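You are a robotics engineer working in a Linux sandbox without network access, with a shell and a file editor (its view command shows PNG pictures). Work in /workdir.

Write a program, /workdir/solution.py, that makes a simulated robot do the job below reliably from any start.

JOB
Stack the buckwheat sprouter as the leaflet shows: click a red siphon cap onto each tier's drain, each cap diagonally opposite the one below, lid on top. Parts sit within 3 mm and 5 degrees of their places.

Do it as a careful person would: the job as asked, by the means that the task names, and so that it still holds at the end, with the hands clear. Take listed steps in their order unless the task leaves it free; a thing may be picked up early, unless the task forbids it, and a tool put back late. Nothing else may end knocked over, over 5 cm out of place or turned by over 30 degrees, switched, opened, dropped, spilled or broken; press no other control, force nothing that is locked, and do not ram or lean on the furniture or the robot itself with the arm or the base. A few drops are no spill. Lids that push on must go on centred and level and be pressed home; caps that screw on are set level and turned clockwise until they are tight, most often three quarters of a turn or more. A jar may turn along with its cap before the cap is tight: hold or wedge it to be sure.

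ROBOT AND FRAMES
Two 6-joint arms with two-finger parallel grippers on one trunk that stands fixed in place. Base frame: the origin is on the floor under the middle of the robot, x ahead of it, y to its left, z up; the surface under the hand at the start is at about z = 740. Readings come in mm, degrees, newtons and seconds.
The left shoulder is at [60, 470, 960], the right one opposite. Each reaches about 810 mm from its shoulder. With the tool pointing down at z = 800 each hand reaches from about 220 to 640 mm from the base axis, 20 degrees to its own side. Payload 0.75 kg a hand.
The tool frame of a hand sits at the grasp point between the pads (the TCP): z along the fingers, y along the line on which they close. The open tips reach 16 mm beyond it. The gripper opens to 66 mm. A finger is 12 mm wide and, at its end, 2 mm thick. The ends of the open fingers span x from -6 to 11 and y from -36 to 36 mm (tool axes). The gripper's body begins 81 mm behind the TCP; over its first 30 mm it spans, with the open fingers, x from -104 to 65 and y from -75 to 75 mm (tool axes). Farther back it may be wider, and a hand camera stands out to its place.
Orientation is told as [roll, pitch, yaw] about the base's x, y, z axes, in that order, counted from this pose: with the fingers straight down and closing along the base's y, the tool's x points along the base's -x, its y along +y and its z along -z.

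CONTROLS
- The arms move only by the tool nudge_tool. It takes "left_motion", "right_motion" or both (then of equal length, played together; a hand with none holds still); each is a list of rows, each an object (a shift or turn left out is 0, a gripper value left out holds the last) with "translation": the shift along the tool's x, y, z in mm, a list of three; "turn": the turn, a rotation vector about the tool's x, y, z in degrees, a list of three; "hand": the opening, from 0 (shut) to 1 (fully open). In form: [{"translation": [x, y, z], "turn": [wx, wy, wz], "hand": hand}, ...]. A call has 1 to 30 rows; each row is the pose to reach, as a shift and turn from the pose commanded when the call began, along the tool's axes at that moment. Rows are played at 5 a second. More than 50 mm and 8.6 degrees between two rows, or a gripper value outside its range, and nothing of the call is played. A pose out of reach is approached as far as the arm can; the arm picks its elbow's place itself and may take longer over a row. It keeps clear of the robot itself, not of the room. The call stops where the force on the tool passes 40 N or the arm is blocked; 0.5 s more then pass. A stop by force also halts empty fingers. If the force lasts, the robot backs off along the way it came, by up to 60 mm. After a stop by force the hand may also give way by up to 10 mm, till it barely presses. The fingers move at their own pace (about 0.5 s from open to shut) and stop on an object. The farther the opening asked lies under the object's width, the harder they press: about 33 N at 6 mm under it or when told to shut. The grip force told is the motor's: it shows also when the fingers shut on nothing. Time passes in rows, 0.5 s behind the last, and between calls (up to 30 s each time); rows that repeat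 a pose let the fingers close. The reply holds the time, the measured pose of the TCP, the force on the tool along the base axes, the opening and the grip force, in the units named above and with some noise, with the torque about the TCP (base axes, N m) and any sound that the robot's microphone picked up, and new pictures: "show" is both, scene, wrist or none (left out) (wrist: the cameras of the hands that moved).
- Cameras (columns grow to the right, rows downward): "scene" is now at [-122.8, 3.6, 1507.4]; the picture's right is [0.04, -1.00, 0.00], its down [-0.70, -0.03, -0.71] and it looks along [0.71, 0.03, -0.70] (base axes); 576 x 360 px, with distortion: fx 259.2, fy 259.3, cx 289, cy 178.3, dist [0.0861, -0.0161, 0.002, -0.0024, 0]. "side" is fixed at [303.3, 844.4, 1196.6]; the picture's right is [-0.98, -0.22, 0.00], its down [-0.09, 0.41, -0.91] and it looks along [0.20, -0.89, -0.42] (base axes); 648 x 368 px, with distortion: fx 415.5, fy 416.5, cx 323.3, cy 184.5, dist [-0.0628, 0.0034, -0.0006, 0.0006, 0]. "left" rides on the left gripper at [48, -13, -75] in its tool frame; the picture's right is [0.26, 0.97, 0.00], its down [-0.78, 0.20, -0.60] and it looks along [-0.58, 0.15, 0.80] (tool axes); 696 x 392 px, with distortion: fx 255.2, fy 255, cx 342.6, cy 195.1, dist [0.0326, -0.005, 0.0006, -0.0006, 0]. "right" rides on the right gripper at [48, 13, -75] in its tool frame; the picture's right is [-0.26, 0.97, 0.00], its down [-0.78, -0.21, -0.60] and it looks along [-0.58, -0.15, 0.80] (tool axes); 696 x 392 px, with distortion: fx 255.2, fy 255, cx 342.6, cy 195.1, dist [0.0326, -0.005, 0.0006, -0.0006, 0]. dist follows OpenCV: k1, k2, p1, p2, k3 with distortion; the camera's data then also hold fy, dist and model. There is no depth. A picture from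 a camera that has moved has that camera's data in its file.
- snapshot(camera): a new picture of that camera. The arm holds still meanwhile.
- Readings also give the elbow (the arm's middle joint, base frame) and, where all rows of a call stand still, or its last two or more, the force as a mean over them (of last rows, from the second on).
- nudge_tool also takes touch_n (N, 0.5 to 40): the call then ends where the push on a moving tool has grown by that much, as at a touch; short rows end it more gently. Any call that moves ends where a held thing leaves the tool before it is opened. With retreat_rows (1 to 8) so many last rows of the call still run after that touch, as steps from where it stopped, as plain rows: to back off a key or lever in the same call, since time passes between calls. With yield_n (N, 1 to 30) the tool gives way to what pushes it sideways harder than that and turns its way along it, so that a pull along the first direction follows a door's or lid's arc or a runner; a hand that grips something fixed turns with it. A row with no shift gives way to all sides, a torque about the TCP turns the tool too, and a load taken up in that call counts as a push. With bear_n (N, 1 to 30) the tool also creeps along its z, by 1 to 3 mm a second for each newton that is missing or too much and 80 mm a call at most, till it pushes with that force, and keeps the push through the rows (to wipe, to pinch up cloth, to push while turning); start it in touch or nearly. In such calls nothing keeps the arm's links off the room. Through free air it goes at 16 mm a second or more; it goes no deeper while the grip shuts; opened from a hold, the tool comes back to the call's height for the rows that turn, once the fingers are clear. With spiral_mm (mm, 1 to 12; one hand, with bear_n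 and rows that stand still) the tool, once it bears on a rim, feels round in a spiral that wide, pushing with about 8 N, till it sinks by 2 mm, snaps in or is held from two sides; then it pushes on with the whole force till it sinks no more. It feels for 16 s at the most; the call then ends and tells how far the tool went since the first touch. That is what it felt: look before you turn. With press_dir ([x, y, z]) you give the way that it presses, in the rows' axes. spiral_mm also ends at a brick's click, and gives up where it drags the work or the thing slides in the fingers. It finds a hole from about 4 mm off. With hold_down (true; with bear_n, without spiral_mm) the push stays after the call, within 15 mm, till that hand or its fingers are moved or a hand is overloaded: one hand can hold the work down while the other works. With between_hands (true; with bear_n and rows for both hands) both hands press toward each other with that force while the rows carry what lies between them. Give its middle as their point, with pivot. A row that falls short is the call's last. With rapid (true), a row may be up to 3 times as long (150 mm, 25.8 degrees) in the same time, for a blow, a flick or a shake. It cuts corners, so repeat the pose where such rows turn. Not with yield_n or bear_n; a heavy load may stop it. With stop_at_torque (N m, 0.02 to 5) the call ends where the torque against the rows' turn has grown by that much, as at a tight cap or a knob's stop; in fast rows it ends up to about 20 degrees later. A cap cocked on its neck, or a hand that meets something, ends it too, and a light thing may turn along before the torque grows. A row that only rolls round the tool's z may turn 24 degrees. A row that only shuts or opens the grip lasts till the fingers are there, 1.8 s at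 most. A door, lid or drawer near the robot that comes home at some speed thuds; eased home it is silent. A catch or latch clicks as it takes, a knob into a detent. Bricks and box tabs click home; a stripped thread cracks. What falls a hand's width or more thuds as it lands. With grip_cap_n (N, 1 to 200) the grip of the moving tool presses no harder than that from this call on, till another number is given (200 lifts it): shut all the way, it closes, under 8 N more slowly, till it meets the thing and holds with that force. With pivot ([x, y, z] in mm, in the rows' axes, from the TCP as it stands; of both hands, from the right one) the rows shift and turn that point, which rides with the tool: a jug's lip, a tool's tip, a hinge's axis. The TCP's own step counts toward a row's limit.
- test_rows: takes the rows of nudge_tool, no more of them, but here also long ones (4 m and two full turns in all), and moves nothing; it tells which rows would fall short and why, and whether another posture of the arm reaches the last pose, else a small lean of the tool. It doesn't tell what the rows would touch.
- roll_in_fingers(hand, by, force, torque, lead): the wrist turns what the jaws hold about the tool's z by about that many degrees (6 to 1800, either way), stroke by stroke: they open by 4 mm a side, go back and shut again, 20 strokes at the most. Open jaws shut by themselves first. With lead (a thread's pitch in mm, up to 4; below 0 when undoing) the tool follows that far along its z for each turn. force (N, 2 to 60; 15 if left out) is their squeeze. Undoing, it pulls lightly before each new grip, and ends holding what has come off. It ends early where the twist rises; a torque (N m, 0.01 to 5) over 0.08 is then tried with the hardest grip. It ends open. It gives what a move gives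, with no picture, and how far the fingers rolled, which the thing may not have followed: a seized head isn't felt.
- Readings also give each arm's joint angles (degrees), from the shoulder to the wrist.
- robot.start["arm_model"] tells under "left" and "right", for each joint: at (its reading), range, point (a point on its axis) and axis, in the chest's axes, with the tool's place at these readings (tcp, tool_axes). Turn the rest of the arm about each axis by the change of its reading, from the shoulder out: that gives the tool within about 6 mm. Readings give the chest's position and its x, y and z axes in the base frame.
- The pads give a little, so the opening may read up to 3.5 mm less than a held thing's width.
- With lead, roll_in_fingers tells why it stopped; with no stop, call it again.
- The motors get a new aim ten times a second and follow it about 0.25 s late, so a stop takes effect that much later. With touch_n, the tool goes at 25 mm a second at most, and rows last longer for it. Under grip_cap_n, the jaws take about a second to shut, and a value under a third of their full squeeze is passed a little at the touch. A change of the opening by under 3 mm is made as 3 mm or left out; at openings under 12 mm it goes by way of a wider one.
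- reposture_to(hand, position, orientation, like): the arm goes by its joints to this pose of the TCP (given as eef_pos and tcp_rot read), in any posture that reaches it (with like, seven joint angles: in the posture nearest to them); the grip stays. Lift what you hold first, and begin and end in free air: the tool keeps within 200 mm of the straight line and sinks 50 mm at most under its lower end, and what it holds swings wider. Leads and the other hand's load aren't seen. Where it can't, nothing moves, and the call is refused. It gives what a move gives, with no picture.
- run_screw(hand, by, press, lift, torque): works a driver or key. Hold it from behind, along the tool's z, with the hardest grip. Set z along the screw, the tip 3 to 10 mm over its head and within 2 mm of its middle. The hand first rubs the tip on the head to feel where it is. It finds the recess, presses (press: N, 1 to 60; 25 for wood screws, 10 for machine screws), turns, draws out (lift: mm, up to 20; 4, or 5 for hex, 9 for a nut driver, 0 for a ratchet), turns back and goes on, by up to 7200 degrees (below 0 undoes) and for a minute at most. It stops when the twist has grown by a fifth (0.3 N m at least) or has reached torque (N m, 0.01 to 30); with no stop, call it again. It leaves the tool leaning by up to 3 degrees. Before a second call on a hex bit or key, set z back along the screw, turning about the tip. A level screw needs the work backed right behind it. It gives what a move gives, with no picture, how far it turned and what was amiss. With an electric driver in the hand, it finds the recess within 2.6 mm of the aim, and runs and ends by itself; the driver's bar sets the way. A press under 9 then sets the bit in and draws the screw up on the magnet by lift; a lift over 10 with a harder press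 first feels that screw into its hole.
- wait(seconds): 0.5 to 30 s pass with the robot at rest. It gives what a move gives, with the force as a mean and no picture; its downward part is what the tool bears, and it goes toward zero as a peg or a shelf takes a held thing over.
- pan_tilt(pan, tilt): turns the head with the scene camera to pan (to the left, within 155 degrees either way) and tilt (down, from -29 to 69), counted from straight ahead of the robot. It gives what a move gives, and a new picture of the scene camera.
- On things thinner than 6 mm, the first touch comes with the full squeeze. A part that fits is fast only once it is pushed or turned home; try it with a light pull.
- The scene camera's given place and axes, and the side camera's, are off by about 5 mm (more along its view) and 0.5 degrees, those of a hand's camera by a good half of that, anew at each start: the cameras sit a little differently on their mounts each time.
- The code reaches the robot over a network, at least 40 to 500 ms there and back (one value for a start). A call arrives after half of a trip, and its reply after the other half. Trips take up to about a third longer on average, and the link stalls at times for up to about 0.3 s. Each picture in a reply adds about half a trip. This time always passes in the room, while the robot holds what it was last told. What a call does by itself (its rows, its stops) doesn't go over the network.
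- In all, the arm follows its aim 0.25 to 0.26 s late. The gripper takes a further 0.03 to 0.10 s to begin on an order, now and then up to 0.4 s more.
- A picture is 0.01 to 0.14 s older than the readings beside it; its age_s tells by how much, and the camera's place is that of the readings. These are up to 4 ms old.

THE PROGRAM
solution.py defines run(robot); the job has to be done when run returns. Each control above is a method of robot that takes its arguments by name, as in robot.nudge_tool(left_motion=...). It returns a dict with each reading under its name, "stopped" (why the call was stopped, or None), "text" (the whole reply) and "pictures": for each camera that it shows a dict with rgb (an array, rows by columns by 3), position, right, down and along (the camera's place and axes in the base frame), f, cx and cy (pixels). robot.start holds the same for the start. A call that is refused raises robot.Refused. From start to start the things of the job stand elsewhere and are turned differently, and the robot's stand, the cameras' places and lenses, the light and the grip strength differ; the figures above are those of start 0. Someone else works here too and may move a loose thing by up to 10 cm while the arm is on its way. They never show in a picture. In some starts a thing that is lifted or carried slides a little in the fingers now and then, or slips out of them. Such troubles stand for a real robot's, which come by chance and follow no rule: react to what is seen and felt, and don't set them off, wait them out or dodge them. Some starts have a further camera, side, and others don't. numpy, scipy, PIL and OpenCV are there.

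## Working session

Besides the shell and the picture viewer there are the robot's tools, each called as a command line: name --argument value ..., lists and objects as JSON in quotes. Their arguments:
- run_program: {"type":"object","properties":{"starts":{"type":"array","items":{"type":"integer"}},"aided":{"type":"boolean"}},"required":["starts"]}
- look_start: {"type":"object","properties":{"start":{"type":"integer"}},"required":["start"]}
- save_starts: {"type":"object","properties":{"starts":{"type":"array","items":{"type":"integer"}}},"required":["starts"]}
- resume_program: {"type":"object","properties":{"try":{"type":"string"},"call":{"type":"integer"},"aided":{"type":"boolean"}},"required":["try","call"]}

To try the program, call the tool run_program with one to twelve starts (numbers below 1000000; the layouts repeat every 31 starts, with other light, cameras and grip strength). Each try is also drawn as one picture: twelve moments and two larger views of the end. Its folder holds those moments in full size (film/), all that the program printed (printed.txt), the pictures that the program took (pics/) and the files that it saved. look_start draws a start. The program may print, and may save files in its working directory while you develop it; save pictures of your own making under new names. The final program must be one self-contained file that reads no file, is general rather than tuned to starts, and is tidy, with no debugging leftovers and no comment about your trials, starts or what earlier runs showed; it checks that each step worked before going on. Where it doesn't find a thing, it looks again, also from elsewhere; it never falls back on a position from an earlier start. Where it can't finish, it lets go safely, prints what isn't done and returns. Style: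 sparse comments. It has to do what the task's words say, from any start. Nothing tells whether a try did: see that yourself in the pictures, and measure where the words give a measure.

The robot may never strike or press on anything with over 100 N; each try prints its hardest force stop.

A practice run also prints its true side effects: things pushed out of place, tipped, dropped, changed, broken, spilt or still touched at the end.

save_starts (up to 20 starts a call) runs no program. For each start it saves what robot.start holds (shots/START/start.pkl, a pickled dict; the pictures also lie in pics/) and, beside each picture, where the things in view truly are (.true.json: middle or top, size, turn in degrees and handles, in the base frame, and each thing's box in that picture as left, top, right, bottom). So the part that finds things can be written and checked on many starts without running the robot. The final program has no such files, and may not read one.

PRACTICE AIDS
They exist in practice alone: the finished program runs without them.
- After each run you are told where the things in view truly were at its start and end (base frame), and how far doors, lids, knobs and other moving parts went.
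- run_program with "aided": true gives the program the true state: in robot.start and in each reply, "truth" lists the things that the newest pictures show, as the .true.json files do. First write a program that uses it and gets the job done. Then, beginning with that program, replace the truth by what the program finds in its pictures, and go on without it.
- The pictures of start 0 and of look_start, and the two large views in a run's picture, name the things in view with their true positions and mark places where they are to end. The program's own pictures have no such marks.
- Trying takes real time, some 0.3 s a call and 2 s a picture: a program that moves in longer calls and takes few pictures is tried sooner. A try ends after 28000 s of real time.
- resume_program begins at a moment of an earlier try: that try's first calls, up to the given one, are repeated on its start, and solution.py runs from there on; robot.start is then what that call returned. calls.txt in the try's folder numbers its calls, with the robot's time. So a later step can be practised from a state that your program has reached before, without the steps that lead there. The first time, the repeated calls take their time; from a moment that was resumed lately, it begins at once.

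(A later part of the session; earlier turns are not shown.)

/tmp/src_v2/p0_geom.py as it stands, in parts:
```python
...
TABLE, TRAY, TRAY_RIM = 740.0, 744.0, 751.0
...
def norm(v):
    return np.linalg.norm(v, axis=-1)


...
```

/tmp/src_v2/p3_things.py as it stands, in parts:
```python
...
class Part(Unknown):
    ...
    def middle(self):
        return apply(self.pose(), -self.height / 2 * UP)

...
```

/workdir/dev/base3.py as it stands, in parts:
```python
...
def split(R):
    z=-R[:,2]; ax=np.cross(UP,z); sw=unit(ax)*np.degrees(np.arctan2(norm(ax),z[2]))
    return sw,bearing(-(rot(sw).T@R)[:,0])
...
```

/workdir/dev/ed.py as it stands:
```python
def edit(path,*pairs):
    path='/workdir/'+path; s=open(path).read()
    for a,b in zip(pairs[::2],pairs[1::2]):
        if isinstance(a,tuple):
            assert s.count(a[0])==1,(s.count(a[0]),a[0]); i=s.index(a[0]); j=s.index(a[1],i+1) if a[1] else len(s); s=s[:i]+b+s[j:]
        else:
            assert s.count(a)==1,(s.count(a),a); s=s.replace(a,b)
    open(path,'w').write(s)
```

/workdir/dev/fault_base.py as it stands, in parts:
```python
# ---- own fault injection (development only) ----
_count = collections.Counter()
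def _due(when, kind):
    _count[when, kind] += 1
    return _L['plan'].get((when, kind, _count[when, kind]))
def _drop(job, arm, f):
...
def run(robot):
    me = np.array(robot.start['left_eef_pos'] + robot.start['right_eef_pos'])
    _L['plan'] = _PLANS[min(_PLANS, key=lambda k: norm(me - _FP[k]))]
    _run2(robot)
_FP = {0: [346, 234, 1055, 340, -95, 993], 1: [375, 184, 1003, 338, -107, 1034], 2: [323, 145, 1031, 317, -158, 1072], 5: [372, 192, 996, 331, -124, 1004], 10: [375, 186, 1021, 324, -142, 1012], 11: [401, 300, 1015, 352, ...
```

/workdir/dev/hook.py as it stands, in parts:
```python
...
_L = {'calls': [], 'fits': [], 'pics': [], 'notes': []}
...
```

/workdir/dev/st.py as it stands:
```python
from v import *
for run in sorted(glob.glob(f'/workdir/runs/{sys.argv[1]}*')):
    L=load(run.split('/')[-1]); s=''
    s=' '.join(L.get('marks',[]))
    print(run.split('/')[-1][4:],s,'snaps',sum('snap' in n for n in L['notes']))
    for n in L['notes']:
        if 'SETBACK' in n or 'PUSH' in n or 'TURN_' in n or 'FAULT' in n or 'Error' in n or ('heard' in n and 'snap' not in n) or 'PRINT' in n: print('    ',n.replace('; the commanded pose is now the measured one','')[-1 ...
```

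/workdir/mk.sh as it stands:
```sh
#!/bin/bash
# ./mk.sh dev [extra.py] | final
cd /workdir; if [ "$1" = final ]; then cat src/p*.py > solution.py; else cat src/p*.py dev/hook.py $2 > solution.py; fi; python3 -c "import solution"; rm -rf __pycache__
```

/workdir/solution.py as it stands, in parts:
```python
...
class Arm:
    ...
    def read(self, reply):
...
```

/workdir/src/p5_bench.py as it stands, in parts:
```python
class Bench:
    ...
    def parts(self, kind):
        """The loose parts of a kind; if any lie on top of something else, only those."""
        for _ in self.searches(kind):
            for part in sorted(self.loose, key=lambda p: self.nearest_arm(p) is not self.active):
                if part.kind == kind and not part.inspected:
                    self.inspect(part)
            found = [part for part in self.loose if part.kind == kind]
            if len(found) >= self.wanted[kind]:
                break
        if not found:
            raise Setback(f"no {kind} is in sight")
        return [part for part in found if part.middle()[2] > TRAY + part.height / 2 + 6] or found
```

```bash
cd /workdir; ls runs | tail -4
grep -E "FAULT|SETBACK|TURN_|heard|inspect" runs/020_start17/notes.txt | tail -16 | cut -c1-150; echo; grep -E "FAULT|SETBACK|TURN_|heard|inspect" runs/020_start22/notes.txt | tail -22 | uniq -f1 | cut -c1-150; echo; grep -E "inspect cap|easiest .* cap" runs/020_start14/notes.txt | cut -c1-150
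```

```text
019_start22
020_start14
020_start17
020_start22
#14 inspect tier True [638.5 229.3 762.1] lean 0 ax 54 true [629.0, 229.0, 763.0] y-90.0 t0
#18 inspect cap True [463.5 336.  752.3] lean 0 ax 79 true [454.0, 335.0, 753.0] y-90.0 t0
#22 inspect cap True [518.1 336.7 751.8] lean 0 ax 49 true [509.0, 335.0, 753.0] y-90.0 t0
#35 inspect tier True [ 604.3 -298.4  763.2] lean 0 ax -9 true [601.0, -298.0, 763.0] y180.0 t0
#39 inspect cap True [ 459.8 -402.8  754.1] lean 0 ax 42 true [456.0, -403.0, 753.0] y-90.0 t0
#41 inspect basin True [583.  -48.3 757.2] lean 0 ax 108 true [579.0, -49.0, 758.0] y44.0 t0
#97 FAULT drop cap {'to': <function <lambda> at 0x7fd04c66cae0>, 'lean': (0, 40)}
#97 SETBACK the right arm cannot reach [ 492. -144.  817.]
#112 inspect cap True [ 265.4 -178.9  750.3] lean 0 ax -17 true [260.0, -180.0, 749.0] y0.0 t0
#135   | heard: snap
#193   | heard: snap
#252   | heard: snap
#257 FAULT moved lid (-80, 30, 0)
#264 SETBACK the lid is not where it was
#269 inspect lid True [ 461.9 -291.4  749.7] lean 1 ax -166 true [456.0, -288.0, 760.0] y-90.0 t0

#14 inspect tier True [623.8 207.1 763.3] lean 0 ax -22 true [628.0, 207.0, 763.0] y-89.0 t0
#18 inspect cap True [448.1 308.9 752.1] lean 0 ax 66 true [451.0, 309.0, 753.0] y-89.0 t0
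#22 inspect cap True [502.5 310.7 752. ] lean 0 ax 57 true [506.0, 310.0, 753.0] y-89.0 t0
#35 inspect tier True [ 588.  -320.1  762.8] lean 0 ax -31 true [588.0, -319.0, 763.0] y168.0 t0
#39 inspect cap True [ 423.9 -390.9  753.1] lean 0 ax -35 true [424.0, -390.0, 753.0] y-102.0 t0
#41 inspect basin True [595.8 -83.5 756.9] lean 0 ax -155 true [591.0, -84.0, 758.0] y168.0 t0
#95 FAULT drop cap {'by': (0, 0, 0)}
#97   | heard: thud
#99 SETBACK injected
#109 inspect cap True [213.2 -68.9 750.2] lean 0 ax -158 true [216.0, -68.0, 749.0] y-119.0 t0
#133   | heard: snap
#222 SETBACK no hand can bring the cap to the stack

#18 inspect cap True [459.  371.7 751.5] lean 0 ax 167 true [455.0, 370.0, 753.0] y-90.0 t0
#22 inspect cap True [513.7 372.7 751.2] lean 0 ax 9 true [510.0, 370.0, 753.0] y-90.0 t0
#39 inspect cap True [ 475.7 -402.4  753.2] lean 0 ax 47 true [471.0, -402.0, 753.0] y-91.0 t0
#85 easiest right cap [ 476.3 -402.7  753.5] from [   9.  425. -193.   -0.    0.   -9.] to [  64.  491. -158.   -0.    0.   -4.]
#109 inspect cap True [ 417.4 -443.2  748.9] lean 90 ax -20 true [411.0, -443.0, 752.0] y-112.0 t90
#109 easiest right cap [ 417.4 -443.2  748.9] from [   4.  368. -203.   14.   33.  -24.] to [  51.  365. -198.   26.  -33.   39.]
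#129 inspect cap True [ 289.4 -183.4  751. ] lean 0 ax 130 true [284.0, -186.0, 749.0] y70.0 t0
#129 easiest right cap [ 289.4 -183.4  751. ] from [  51.  370. -196.   -0.    0.    9.] to [  64.  491. -158.   -0.    0.   -4.]
#184 easiest left cap [512.8 371.1 752.1] from [ -12.  467. -195.   -0.    0.   12.] to [ -58.  522. -127.   -0.   -0.   -2.]
#206 inspect cap True [503.1 382.7 752.6] lean 0 ax 61 true [501.0, 382.0, 753.0] y-87.0 t0
#206 easiest left cap [503.1 382.7 752.6] from [ -11.  455. -194.   -0.    0.   11.] to [ -58.  523. -127.   -0.   -0.   -2.]
#262 easiest left cap [457.7 370.6 752.4] from [ -14.  414. -195.   -0.   -0.   14.] to [-67. 547. -94.  -0.  -0.   6.]
```

```bash
cd /workdir/dev && cat > /tmp/e.py <<'EOF'
from ed import edit
edit('src/p5_bench.py','''"""The loose parts of a kind; if any lie on top of something else, only those."""
''','''"""The loose parts of a kind; if any lie on something else or close by the stack, only those."""
        def in_the_way(part):
            return part.middle()[2] > TRAY + part.height / 2 + 6 \\
                or self.top and norm((part.middle() - self.top.middle())[:2]) < 150

''','''[part for part in found if part.middle()[2] > TRAY + part.height / 2 + 6] or found''','''list(filter(in_the_way, found)) or found''')
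edit('dev/fault_base.py',"_L['plan'].get","_PLAN.get",
"    _L['plan'] = _PLANS[min(_PLANS, key=lambda k: norm(me - _FP[k]))]","    for k in _PLANS:\n        if norm(me - _FP[k]) < 3: _PLAN.update(_PLANS[k])")
EOF
PYTHONPATH=. python3 /tmp/e.py
cat > plans.py <<'EOF'
_PLANS = {
 17: {('view','tier',1): dict(by=(0,0,0)), ('view','lid',1): dict(by=(0,0,0)), ('over','cap',2): dict(by=(22,-22,-10))},
 22: {('view','cap',1): dict(by=(0,0,0)), ('view','tier',3): dict(by=(0,0,0)), ('over','lid',1): dict(by=(15,-10,0))},
}
EOF
cd .. && ./mk.sh dev "dev/fault_base.py dev/plans.py"
```

```text
(no output)
```

run_program --starts '[17,22,24,25,26,27,28,29,30,31]' --aided true

```text
start 17: the program crashed; ended at 0 s after 0 calls; force stops 0; side effects: none; picture: runs/021_start17/film.png
truly, at the start (base frame, mm): sprouting tier middle [484.0, 205.0, 763.0], turned 0.0 degrees; sprouting tier middle [629.0, 229.0, 763.0], turned -90.0 degrees; sprouting tier middle [601.0, -298.0, 763.0], turned 180.0 degrees; sprouter lid middle [456.0, -288.0, 760.0], turned -90.0 degrees; sprouter drip basin middle [579.0, -49.0, 758.0], turned 44.0 degrees; siphon cap middle [454.0, 335.0, 753.0], turned -90.0 degrees; siphon cap middle [509.0, 335.0, 753.0], turned -90.0 degrees; siphon cap middle [456.0, -403.0, 753.0], turned -90.0 degrees; sprouter parts tray middle [554.0, 249.0, 745.0], turned -90.0 degrees; sprouter fittings tray middle [526.0, -328.0, 745.0], turned -90.0 degrees
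truly, at the end (base frame, mm): sprouting tier middle [484.0, 205.0, 763.0], turned 0.0 degrees; sprouting tier middle [629.0, 229.0, 763.0], turned -90.0 degrees; sprouting tier middle [601.0, -298.0, 763.0], turned 180.0 degrees; sprouter lid middle [456.0, -288.0, 760.0], turned -90.0 degrees; sprouter drip basin middle [579.0, -49.0, 758.0], turned 44.0 degrees; siphon cap middle [454.0, 335.0, 753.0], turned -90.0 degrees; siphon cap middle [509.0, 335.0, 753.0], turned -90.0 degrees; siphon cap middle [456.0, -403.0, 753.0], turned -90.0 degrees; sprouter parts tray middle [554.0, 249.0, 745.0], turned -90.0 degrees; sprouter fittings tray middle [526.0, -328.0, 745.0], turned -90.0 degrees
Traceback (most recent call last):
  File "solution.py", line 1595, in run
    if norm(me - _FP[k]) < 3: _PLAN.update(_PLANS[k])
                              ^^^^^
NameError: name '_PLAN' is not defined. Did you mean: '_PLANS'?

start 22: the program crashed; ended at 0 s after 0 calls; force stops 0; side effects: none; picture: runs/021_start22/film.png
truly, at the start (base frame, mm): sprouting tier middle [483.0, 180.0, 763.0], turned 1.0 degrees; sprouting tier middle [628.0, 207.0, 763.0], turned -89.0 degrees; sprouting tier middle [588.0, -319.0, 763.0], turned 168.0 degrees; sprouter lid middle [448.0, -278.0, 760.0], turned -102.0 degrees; sprouter drip basin middle [591.0, -84.0, 758.0], turned 168.0 degrees; siphon cap middle [451.0, 309.0, 753.0], turned -89.0 degrees; siphon cap middle [506.0, 310.0, 753.0], turned -89.0 degrees; siphon cap middle [424.0, -390.0, 753.0], turned -102.0 degrees; sprouter fittings tray middle [508.0, -332.0, 745.0], turned -102.0 degrees; sprouter parts tray middle [552.0, 226.0, 745.0], turned -89.0 degrees
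truly, at the end (base frame, mm): sprouting tier middle [483.0, 180.0, 763.0], turned 1.0 degrees; sprouting tier middle [628.0, 207.0, 763.0], turned -89.0 degrees; sprouting tier middle [588.0, -319.0, 763.0], turned 168.0 degrees; sprouter lid middle [448.0, -278.0, 760.0], turned -102.0 degrees; sprouter drip basin middle [591.0, -84.0, 758.0], turned 168.0 degrees; siphon cap middle [451.0, 309.0, 753.0], turned -89.0 degrees; siphon cap middle [506.0, 310.0, 753.0], turned -89.0 degrees; siphon cap middle [424.0, -390.0, 753.0], turned -102.0 degrees; sprouter fittings tray middle [508.0, -332.0, 745.0], turned -102.0 degrees; sprouter parts tray middle [552.0, 226.0, 745.0], turned -89.0 degrees
Traceback (most recent call last):
  File "solution.py", line 1595, in run
    if norm(me - _FP[k]) < 3: _PLAN.update(_PLANS[k])
                              ^^^^^
NameError: name '_PLAN' is not defined. Did you mean: '_PLANS'?

start 24: the program ran to its end; ended at 124 s after 41 calls; force stops 0; side effects: none; picture: runs/021_start24/film.png
truly, at the start (base frame, mm): sprouting tier middle [480.0, 286.0, 763.0], turned -2.0 degrees; sprouting tier middle [625.0, 306.0, 763.0], turned -92.0 degrees; sprouting tier middle [620.0, -288.0, 763.0], turned -176.0 degrees; sprouter lid middle [475.0, -288.0, 760.0], turned -86.0 degrees; sprouter drip basin middle [546.0, -21.0, 758.0], turned -111.0 degrees; siphon cap middle [453.0, 416.0, 753.0], turned -92.0 degrees; siphon cap middle [508.0, 415.0, 753.0], turned -92.0 degrees; siphon cap middle [483.0, -403.0, 753.0], turned -86.0 degrees; sprouter fittings tray middle [547.0, -323.0, 745.0], turned -86.0 degrees; sprouter parts tray middle [551.0, 329.0, 745.0], turned -92.0 degrees
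truly, at the end (base frame, mm): sprouting tier middle [480.0, 286.0, 763.0], turned -2.0 degrees; sprouting tier middle [625.0, 306.0, 763.0], turned -92.0 degrees; sprouting tier middle [620.0, -288.0, 763.0], turned -176.0 degrees; sprouter lid middle [475.0, -288.0, 760.0], turned -86.0 degrees; sprouter drip basin middle [546.0, -21.0, 758.0], turned -111.0 degrees; siphon cap middle [453.0, 416.0, 753.0], turned -92.0 degrees; siphon cap middle [508.0, 415.0, 753.0], turned -92.0 degrees; siphon cap middle [483.0, -403.0, 753.0], turned -86.0 degrees; sprouter fittings tray middle [547.0, -323.0, 745.0], turned -86.0 degrees; sprouter leaflet middle [818.0, 47.0, 873.0], turned -89.0 degrees; sprouter parts tray middle [551.0, 329.0, 745.0], turned -92.0 degrees
truly, parts that move: brown gift box lid flap turns from 90 (shut) to 0 (open) degrees: 0 at the start, 0 to 0 on the way, 0 at the end; brown gift box left lid wing turns from 90 (shut) to 0 (open) degrees: 0 at the start, 0 to 0 on the way, 0 at the end; brown gift box lid turns from 90 (shut) to 0 (open) degrees: 0 at the start, 0 to 0 on the way, 0 at the end; brown gift box right lid wing turns from 90 (shut) to 0 (open) degrees: 0 at the start, 0 to 0 on the way, 0 at the end; brown gift box back wall turns from 90 (shut) to 0 (open) degrees: -0 at the start, -0 to -0 on the way, -0 at the end; brown gift box left back ear turns from 90 (shut) to 0 (open) degrees: 0 at the start, 0 to 0 on the way, 0 at the end; brown gift box right back ear turns from 90 (shut) to 0 (open) degrees: 0 at the start, 0 to 0 on the way, 0 at the end
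EXC Error: name '_PLAN' is not defined. Did you mean: '_PLANS'?

start 25: the program ran to its end; ended at 130 s after 43 calls; force stops 0; side effects: none; picture: runs/021_start25/film.png
truly, at the start (base frame, mm): sprouting tier middle [473.0, 192.0, 763.0], turned -5.0 degrees; sprouting tier middle [619.0, 206.0, 763.0], turned -95.0 degrees; sprouting tier middle [600.0, -402.0, 763.0], turned 172.0 degrees; sprouter lid middle [458.0, -372.0, 760.0], turned -98.0 degrees; sprouter drip basin middle [582.0, -146.0, 758.0], turned -49.0 degrees; siphon cap middle [453.0, 324.0, 753.0], turned -95.0 degrees; siphon cap middle [508.0, 320.0, 753.0], turned -95.0 degrees; siphon cap middle [442.0, -486.0, 753.0], turned -98.0 degrees; sprouter parts tray middle [546.0, 232.0, 745.0], turned -95.0 degrees
truly, at the end (base frame, mm): sprouting tier middle [473.0, 192.0, 763.0], turned -5.0 degrees; sprouting tier middle [619.0, 206.0, 763.0], turned -95.0 degrees; sprouting tier middle [600.0, -402.0, 763.0], turned 172.0 degrees; sprouter lid middle [458.0, -372.0, 760.0], turned -98.0 degrees; sprouter drip basin middle [582.0, -146.0, 758.0], turned -49.0 degrees; siphon cap middle [453.0, 324.0, 753.0], turned -95.0 degrees; siphon cap middle [508.0, 320.0, 753.0], turned -95.0 degrees; siphon cap middle [442.0, -486.0, 753.0], turned -98.0 degrees; sprouter fittings tray middle [522.0, -421.0, 745.0], turned -98.0 degrees; sprouter leaflet middle [819.0, -82.0, 873.0], turned -90.0 degrees; sprouter parts tray middle [546.0, 232.0, 745.0], turned -95.0 degrees
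truly, parts that move: brown gift box lid flap turns from 90 (shut) to 0 (open) degrees: 0 at the start, 0 to 0 on the way, 0 at the end; brown gift box left lid wing turns from 90 (shut) to 0 (open) degrees: 0 at the start, 0 to 0 on the way, 0 at the end; brown gift box lid turns from 90 (shut) to 0 (open) degrees: 0 at the start, 0 to 0 on the way, 0 at the end; brown gift box right lid wing turns from 90 (shut) to 0 (open) degrees: 0 at the start, 0 to 0 on the way, 0 at the end; brown gift box back wall turns from 90 (shut) to 0 (open) degrees: -0 at the start, -0 to -0 on the way, -0 at the end; brown gift box left back ear turns from 90 (shut) to 0 (open) degrees: 0 at the start, 0 to 0 on the way, 0 at the end; brown gift box right back ear turns from 90 (shut) to 0 (open) degrees: 0 at the start, 0 to 0 on the way, 0 at the end
EXC Error: name '_PLAN' is not defined. Did you mean: '_PLANS'?

start 26: the program ran to its end; ended at 109 s after 41 calls; force stops 0; side effects: none; picture: runs/021_start26/film.png
truly, at the start (base frame, mm): sprouting tier middle [485.0, 190.0, 763.0], turned 0.0 degrees; sprouting tier middle [630.0, 215.0, 763.0], turned -90.0 degrees; sprouting tier middle [591.0, -363.0, 763.0], turned 163.0 degrees; sprouter lid middle [454.0, -312.0, 760.0], turned -107.0 degrees; sprouter drip basin middle [564.0, -53.0, 758.0], turned 169.0 degrees; siphon cap middle [455.0, 320.0, 753.0], turned -90.0 degrees; siphon cap middle [510.0, 320.0, 753.0], turned -90.0 degrees; siphon cap middle [422.0, -422.0, 753.0], turned -107.0 degrees; sprouter fittings tray middle [510.0, -370.0, 745.0], turned -107.0 degrees
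truly, at the end (base frame, mm): sprouting tier middle [485.0, 190.0, 763.0], turned 0.0 degrees; sprouting tier middle [630.0, 215.0, 763.0], turned -90.0 degrees; sprouting tier middle [591.0, -363.0, 763.0], turned 163.0 degrees; sprouter lid middle [454.0, -312.0, 760.0], turned -107.0 degrees; sprouter drip basin middle [564.0, -53.0, 758.0], turned 169.0 degrees; siphon cap middle [455.0, 320.0, 753.0], turned -90.0 degrees; siphon cap middle [510.0, 320.0, 753.0], turned -90.0 degrees; siphon cap middle [422.0, -422.0, 753.0], turned -107.0 degrees; sprouter fittings tray middle [510.0, -370.0, 745.0], turned -107.0 degrees; sprouter leaflet middle [819.0, -59.0, 873.0], turned -90.0 degrees; sprouter parts tray middle [555.0, 235.0, 745.0], turned -90.0 degrees
truly, parts that move: brown gift box lid flap turns from 90 (shut) to 0 (open) degrees: 0 at the start, 0 to 0 on the way, 0 at the end; brown gift box left lid wing turns from 90 (shut) to 0 (open) degrees: 0 at the start, 0 to 0 on the way, 0 at the end; brown gift box lid turns from 90 (shut) to 0 (open) degrees: 0 at the start, 0 to 0 on the way, 0 at the end; brown gift box right lid wing turns from 90 (shut) to 0 (open) degrees: 0 at the start, 0 to 0 on the way, 0 at the end; brown gift box back wall turns from 90 (shut) to 0 (open) degrees: -0 at the start, -0 to -0 on the way, -0 at the end; brown gift box left back ear turns from 90 (shut) to 0 (open) degrees: 0 at the start, 0 to 0 on the way, 0 at the end; brown gift box right back ear turns from 90 (shut) to 0 (open) degrees: 0 at the start, 0 to 0 on the way, 0 at the end
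EXC Error: name '_PLAN' is not defined. Did you mean: '_PLANS'?

start 27: the program ran to its end; ended at 112 s after 41 calls; force stops 0; side effects: none; picture: runs/021_start27/film.png
truly, at the start (base frame, mm): sprouting tier middle [471.0, 197.0, 763.0], turned -5.0 degrees; sprouting tier middle [618.0, 210.0, 763.0], turned -95.0 degrees; sprouting tier middle [610.0, -339.0, 763.0], turned -177.0 degrees; sprouter lid middle [465.0, -338.0, 760.0], turned -87.0 degrees; sprouter drip basin middle [586.0, -52.0, 758.0], turned -133.0 degrees; siphon cap middle [452.0, 329.0, 753.0], turned -95.0 degrees; siphon cap middle [507.0, 324.0, 753.0], turned -95.0 degrees; siphon cap middle [472.0, -453.0, 753.0], turned -87.0 degrees; sprouter parts tray middle [545.0, 236.0, 745.0], turned -95.0 degrees; sprouter fittings tray middle [537.0, -374.0, 745.0], turned -87.0 degrees
truly, at the end (base frame, mm): sprouting tier middle [471.0, 197.0, 763.0], turned -5.0 degrees; sprouting tier middle [618.0, 210.0, 763.0], turned -95.0 degrees; sprouting tier middle [610.0, -339.0, 763.0], turned -177.0 degrees; sprouter lid middle [465.0, -338.0, 760.0], turned -87.0 degrees; sprouter drip basin middle [586.0, -52.0, 758.0], turned -133.0 degrees; siphon cap middle [452.0, 329.0, 753.0], turned -95.0 degrees; siphon cap middle [507.0, 324.0, 753.0], turned -95.0 degrees; siphon cap middle [472.0, -453.0, 753.0], turned -87.0 degrees; sprouter leaflet middle [820.0, -70.0, 873.0], turned -90.0 degrees; sprouter parts tray middle [545.0, 236.0, 745.0], turned -95.0 degrees; sprouter fittings tray middle [537.0, -374.0, 745.0], turned -87.0 degrees
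truly, parts that move: brown gift box lid flap turns from 90 (shut) to 0 (open) degrees: 0 at the start, 0 to 0 on the way, 0 at the end; brown gift box left lid wing turns from 90 (shut) to 0 (open) degrees: 0 at the start, 0 to 0 on the way, 0 at the end; brown gift box lid turns from 90 (shut) to 0 (open) degrees: 0 at the start, 0 to 0 on the way, 0 at the end; brown gift box right lid wing turns from 90 (shut) to 0 (open) degrees: 0 at the start, 0 to 0 on the way, 0 at the end; brown gift box back wall turns from 90 (shut) to 0 (open) degrees: -0 at the start, -0 to -0 on the way, -0 at the end; brown gift box left back ear turns from 90 (shut) to 0 (open) degrees: 0 at the start, 0 to 0 on the way, 0 at the end; brown gift box right back ear turns from 90 (shut) to 0 (open) degrees: 0 at the start, 0 to 0 on the way, 0 at the end
EXC Error: name '_PLAN' is not defined. Did you mean: '_PLANS'?

start 28: the program ran to its end; ended at 128 s after 42 calls; force stops 0; side effects: none; picture: runs/021_start28/film.png
truly, at the start (base frame, mm): sprouting tier middle [485.0, 190.0, 763.0], turned 0.0 degrees; sprouting tier middle [630.0, 215.0, 763.0], turned -90.0 degrees; sprouting tier middle [587.0, -325.0, 763.0], turned -171.0 degrees; sprouter lid middle [442.0, -338.0, 760.0], turned -81.0 degrees; sprouter drip basin middle [547.0, -31.0, 758.0], turned 2.0 degrees; siphon cap middle [455.0, 320.0, 753.0], turned -90.0 degrees; siphon cap middle [510.0, 320.0, 753.0], turned -90.0 degrees; siphon cap middle [460.0, -451.0, 753.0], turned -81.0 degrees; sprouter fittings tray middle [517.0, -367.0, 745.0], turned -81.0 degrees
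truly, at the end (base frame, mm): sprouting tier middle [485.0, 190.0, 763.0], turned 0.0 degrees; sprouting tier middle [630.0, 215.0, 763.0], turned -90.0 degrees; sprouting tier middle [587.0, -325.0, 763.0], turned -171.0 degrees; sprouter lid middle [442.0, -338.0, 760.0], turned -81.0 degrees; sprouter drip basin middle [547.0, -31.0, 758.0], turned 2.0 degrees; siphon cap middle [455.0, 320.0, 753.0], turned -90.0 degrees; siphon cap middle [510.0, 320.0, 753.0], turned -90.0 degrees; siphon cap middle [460.0, -451.0, 753.0], turned -81.0 degrees; sprouter parts tray middle [555.0, 235.0, 745.0], turned -90.0 degrees; sprouter leaflet middle [820.0, -70.0, 873.0], turned -90.0 degrees; sprouter fittings tray middle [517.0, -367.0, 745.0], turned -81.0 degrees
truly, parts that move: brown gift box lid flap turns from 90 (shut) to 0 (open) degrees: 0 at the start, 0 to 0 on the way, 0 at the end; brown gift box lid turns from 90 (shut) to 0 (open) degrees: 0 at the start, 0 to 0 on the way, 0 at the end; brown gift box left lid wing turns from 90 (shut) to 0 (open) degrees: 0 at the start, 0 to 0 on the way, 0 at the end; brown gift box right lid wing turns from 90 (shut) to 0 (open) degrees: 0 at the start, 0 to 0 on the way, 0 at the end; brown gift box back wall turns from 90 (shut) to 0 (open) degrees: -0 at the start, -0 to -0 on the way, -0 at the end; brown gift box right back ear turns from 90 (shut) to 0 (open) degrees: 0 at the start, 0 to 0 on the way, 0 at the end
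EXC Error: name '_PLAN' is not defined. Did you mean: '_PLANS'?

start 29: the program ran to its end; ended at 122 s after 47 calls; force stops 0; side effects: none; picture: runs/021_start29/film.png
truly, at the start (base frame, mm): sprouting tier middle [486.0, 279.0, 763.0], turned 1.0 degrees; sprouting tier middle [631.0, 306.0, 763.0], turned -89.0 degrees; sprouting tier middle [621.0, -238.0, 763.0], turned 175.0 degrees; sprouter lid middle [477.0, -214.0, 760.0], turned -95.0 degrees; sprouter drip basin middle [565.0, 2.0, 758.0], turned 11.0 degrees; siphon cap middle [454.0, 408.0, 753.0], turned -89.0 degrees; siphon cap middle [509.0, 409.0, 753.0], turned -89.0 degrees; siphon cap middle [466.0, -328.0, 753.0], turned -95.0 degrees; sprouter fittings tray middle [543.0, -260.0, 745.0], turned -95.0 degrees; sprouter parts tray middle [555.0, 325.0, 745.0], turned -89.0 degrees
truly, at the end (base frame, mm): sprouting tier middle [486.0, 279.0, 763.0], turned 1.0 degrees; sprouting tier middle [631.0, 306.0, 763.0], turned -89.0 degrees; sprouting tier middle [621.0, -238.0, 763.0], turned 175.0 degrees; sprouter lid middle [477.0, -214.0, 760.0], turned -95.0 degrees; sprouter drip basin middle [565.0, 2.0, 758.0], turned 11.0 degrees; siphon cap middle [444.0, 359.0, 753.0], turned -86.0 degrees; siphon cap middle [509.0, 409.0, 753.0], turned -89.0 degrees; siphon cap middle [466.0, -328.0, 753.0], turned -95.0 degrees; sprouter fittings tray middle [543.0, -260.0, 745.0], turned -95.0 degrees; sprouter leaflet middle [820.0, 30.0, 873.0], turned -90.0 degrees; sprouter parts tray middle [555.0, 325.0, 745.0], turned -89.0 degrees
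truly, parts that move: brown gift box lid flap turns from 90 (shut) to 0 (open) degrees: 0 at the start, 0 to 0 on the way, 0 at the end; brown gift box lid turns from 90 (shut) to 0 (open) degrees: 0 at the start, 0 to 0 on the way, 0 at the end; brown gift box left lid wing turns from 90 (shut) to 0 (open) degrees: 0 at the start, 0 to 0 on the way, 0 at the end; brown gift box right lid wing turns from 90 (shut) to 0 (open) degrees: 0 at the start, 0 to 0 on the way, 0 at the end; brown gift box back wall turns from 90 (shut) to 0 (open) degrees: -0 at the start, -0 to -0 on the way, -0 at the end; brown gift box left back ear turns from 90 (shut) to 0 (open) degrees: 0 at the start, 0 to 0 on the way, 0 at the end; brown gift box right back ear turns from 90 (shut) to 0 (open) degrees: 0 at the start, 0 to 0 on the way, 0 at the end
EXC Error: name '_PLAN' is not defined. Did you mean: '_PLANS'?

start 30: the program ran to its end; ended at 111 s after 41 calls; force stops 0; side effects: none; picture: runs/021_start30/film.png
truly, at the start (base frame, mm): sprouting tier middle [485.0, 218.0, 763.0], turned 0.0 degrees; sprouting tier middle [629.0, 244.0, 763.0], turned -90.0 degrees; sprouting tier middle [577.0, -369.0, 763.0], turned -172.0 degrees; sprouter lid middle [432.0, -378.0, 760.0], turned -82.0 degrees; sprouter drip basin middle [563.0, -125.0, 758.0], turned -5.0 degrees; siphon cap middle [453.0, 347.0, 753.0], turned -90.0 degrees; siphon cap middle [508.0, 348.0, 753.0], turned -90.0 degrees; siphon cap middle [448.0, -492.0, 753.0], turned -82.0 degrees; sprouter fittings tray middle [507.0, -409.0, 745.0], turned -82.0 degrees
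truly, at the end (base frame, mm): sprouting tier middle [485.0, 218.0, 763.0], turned 0.0 degrees; sprouting tier middle [629.0, 244.0, 763.0], turned -90.0 degrees; sprouting tier middle [577.0, -369.0, 763.0], turned -172.0 degrees; sprouter lid middle [432.0, -378.0, 760.0], turned -82.0 degrees; sprouter drip basin middle [563.0, -125.0, 758.0], turned -5.0 degrees; siphon cap middle [453.0, 347.0, 753.0], turned -90.0 degrees; siphon cap middle [508.0, 348.0, 753.0], turned -90.0 degrees; siphon cap middle [448.0, -492.0, 753.0], turned -82.0 degrees; sprouter fittings tray middle [507.0, -409.0, 745.0], turned -82.0 degrees; sprouter leaflet middle [792.0, -134.0, 873.0], turned -92.0 degrees
truly, parts that move: brown gift box lid flap turns from 90 (shut) to 0 (open) degrees: 0 at the start, 0 to 0 on the way, 0 at the end; brown gift box left lid wing turns from 90 (shut) to 0 (open) degrees: 0 at the start, 0 to 0 on the way, 0 at the end; brown gift box lid turns from 90 (shut) to 0 (open) degrees: 0 at the start, 0 to 0 on the way, 0 at the end; brown gift box right lid wing turns from 90 (shut) to 0 (open) degrees: 0 at the start, 0 to 0 on the way, 0 at the end; brown gift box back wall turns from 90 (shut) to 0 (open) degrees: -0 at the start, -0 to -0 on the way, -0 at the end; brown gift box left back ear turns from 90 (shut) to 0 (open) degrees: 0 at the start, 0 to 0 on the way, 0 at the end; brown gift box right back ear turns from 90 (shut) to 0 (open) degrees: 0 at the start, 0 to 0 on the way, 0 at the end
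EXC Error: name '_PLAN' is not defined. Did you mean: '_PLANS'?

start 31: the program ran to its end; ended at 112 s after 41 calls; force stops 0; side effects: none; picture: runs/021_start31/film.png
truly, at the start (base frame, mm): sprouting tier middle [482.0, 260.0, 763.0], turned -1.0 degrees; sprouting tier middle [627.0, 283.0, 763.0], turned -91.0 degrees; sprouting tier middle [593.0, -298.0, 763.0], turned 168.0 degrees; sprouter lid middle [453.0, -257.0, 760.0], turned -102.0 degrees; sprouter drip basin middle [483.0, -30.0, 758.0], turned -3.0 degrees; siphon cap middle [454.0, 391.0, 753.0], turned -91.0 degrees; siphon cap middle [509.0, 390.0, 753.0], turned -91.0 degrees; siphon cap middle [428.0, -370.0, 753.0], turned -102.0 degrees; sprouter parts tray middle [552.0, 304.0, 745.0], turned -91.0 degrees
truly, at the end (base frame, mm): sprouting tier middle [482.0, 260.0, 763.0], turned -1.0 degrees; sprouting tier middle [627.0, 283.0, 763.0], turned -91.0 degrees; sprouting tier middle [593.0, -298.0, 763.0], turned 168.0 degrees; sprouter lid middle [453.0, -257.0, 760.0], turned -102.0 degrees; sprouter drip basin middle [483.0, -30.0, 758.0], turned -3.0 degrees; siphon cap middle [454.0, 391.0, 753.0], turned -91.0 degrees; siphon cap middle [509.0, 390.0, 753.0], turned -91.0 degrees; siphon cap middle [428.0, -370.0, 753.0], turned -102.0 degrees; sprouter fittings tray middle [513.0, -311.0, 745.0], turned -102.0 degrees; sprouter parts tray middle [552.0, 304.0, 745.0], turned -91.0 degrees; sprouter leaflet middle [820.0, 30.0, 873.0], turned -90.0 degrees
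truly, parts that move: brown gift box lid flap turns from 90 (shut) to 0 (open) degrees: 0 at the start, 0 to 0 on the way, 0 at the end; brown gift box lid turns from 90 (shut) to 0 (open) degrees: 0 at the start, 0 to 0 on the way, 0 at the end; brown gift box left lid wing turns from 90 (shut) to 0 (open) degrees: 0 at the start, 0 to 0 on the way, 0 at the end; brown gift box right lid wing turns from 90 (shut) to 0 (open) degrees: 0 at the start, 0 to 0 on the way, 0 at the end; brown gift box back wall turns from 90 (shut) to 0 (open) degrees: -0 at the start, -0 to -0 on the way, -0 at the end; brown gift box left back ear turns from 90 (shut) to 0 (open) degrees: 0 at the start, 0 to 0 on the way, 0 at the end; brown gift box right back ear turns from 90 (shut) to 0 (open) degrees: 0 at the start, 0 to 0 on the way, 0 at the end
EXC Error: name '_PLAN' is not defined. Did you mean: '_PLANS'?
```

```bash
cd /workdir/dev && python3 st.py 021 | uniq -f1
```

```text
Traceback (most recent call last):
  File "/workdir/dev/st.py", line 3, in <module>
    L=load(run.split('/')[-1]); s=''
  File "/workdir/dev/v.py", line 3, in load
    return pickle.load(open(sorted(glob.glob(f'/workdir/runs/{run}' if 'start' in run else f'/workdir/runs/{run}*'))[0]+'/log.pkl','rb'))
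                       ~~~~^^^^^^^^^^^^^^^^^^^^^^^^^^^^^^^^^^^^^^^^^^^^^^^^^^^^^^^^^^^^^^^^^^^^^^^^^^^^^^^^^^^^^^^^^^^^^^^^^^^^^^^^^^^^^
FileNotFoundError: [Errno 2] No such file or directory: '/workdir/runs/021_start17/log.pkl'
```

```bash
cd /workdir && sed -i 's/^_count = collections.Counter()/_count, _PLAN = collections.Counter(), {}/' dev/fault_base.py && cat > dev/names.py <<'EOF'
import builtins, dis, runpy, types, re, sys
src = open('/workdir/solution.py').read(); g = runpy.run_path('/workdir/solution.py')
def walk(c):
    for i in dis.get_instructions(c):
        if i.opname == 'LOAD_GLOBAL' and i.argval not in g and not hasattr(builtins, i.argval): print('UNDEFINED', i.argval, c.co_name)
    for k in c.co_consts:
        if isinstance(k, types.CodeType): walk(k)
walk(compile(src, 's', 'exec'))
if 'development hook' not in src:
    for n in set(re.findall(r'def (\w+)|\b([A-Z][A-Z_]+)\b', src)):
        n = n[0] or n[1]
        if len(re.findall(r'\b' + n + r'\b', src)) == 1 and n not in ('run',) and 'cv2.' + n not in src: print('unused', n)
    print('longest line', max(map(len, src.split('\n'))), 'lines', src.count('\n'))
EOF
sed -i 's#python3 -c "import solution"#python3 dev/names.py#' mk.sh && ./mk.sh final && ./mk.sh dev "dev/fault_base.py dev/plans.py" && grep -c "_PLAN = " solution.py
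```

```text
longest line 124 lines 1452
1
```

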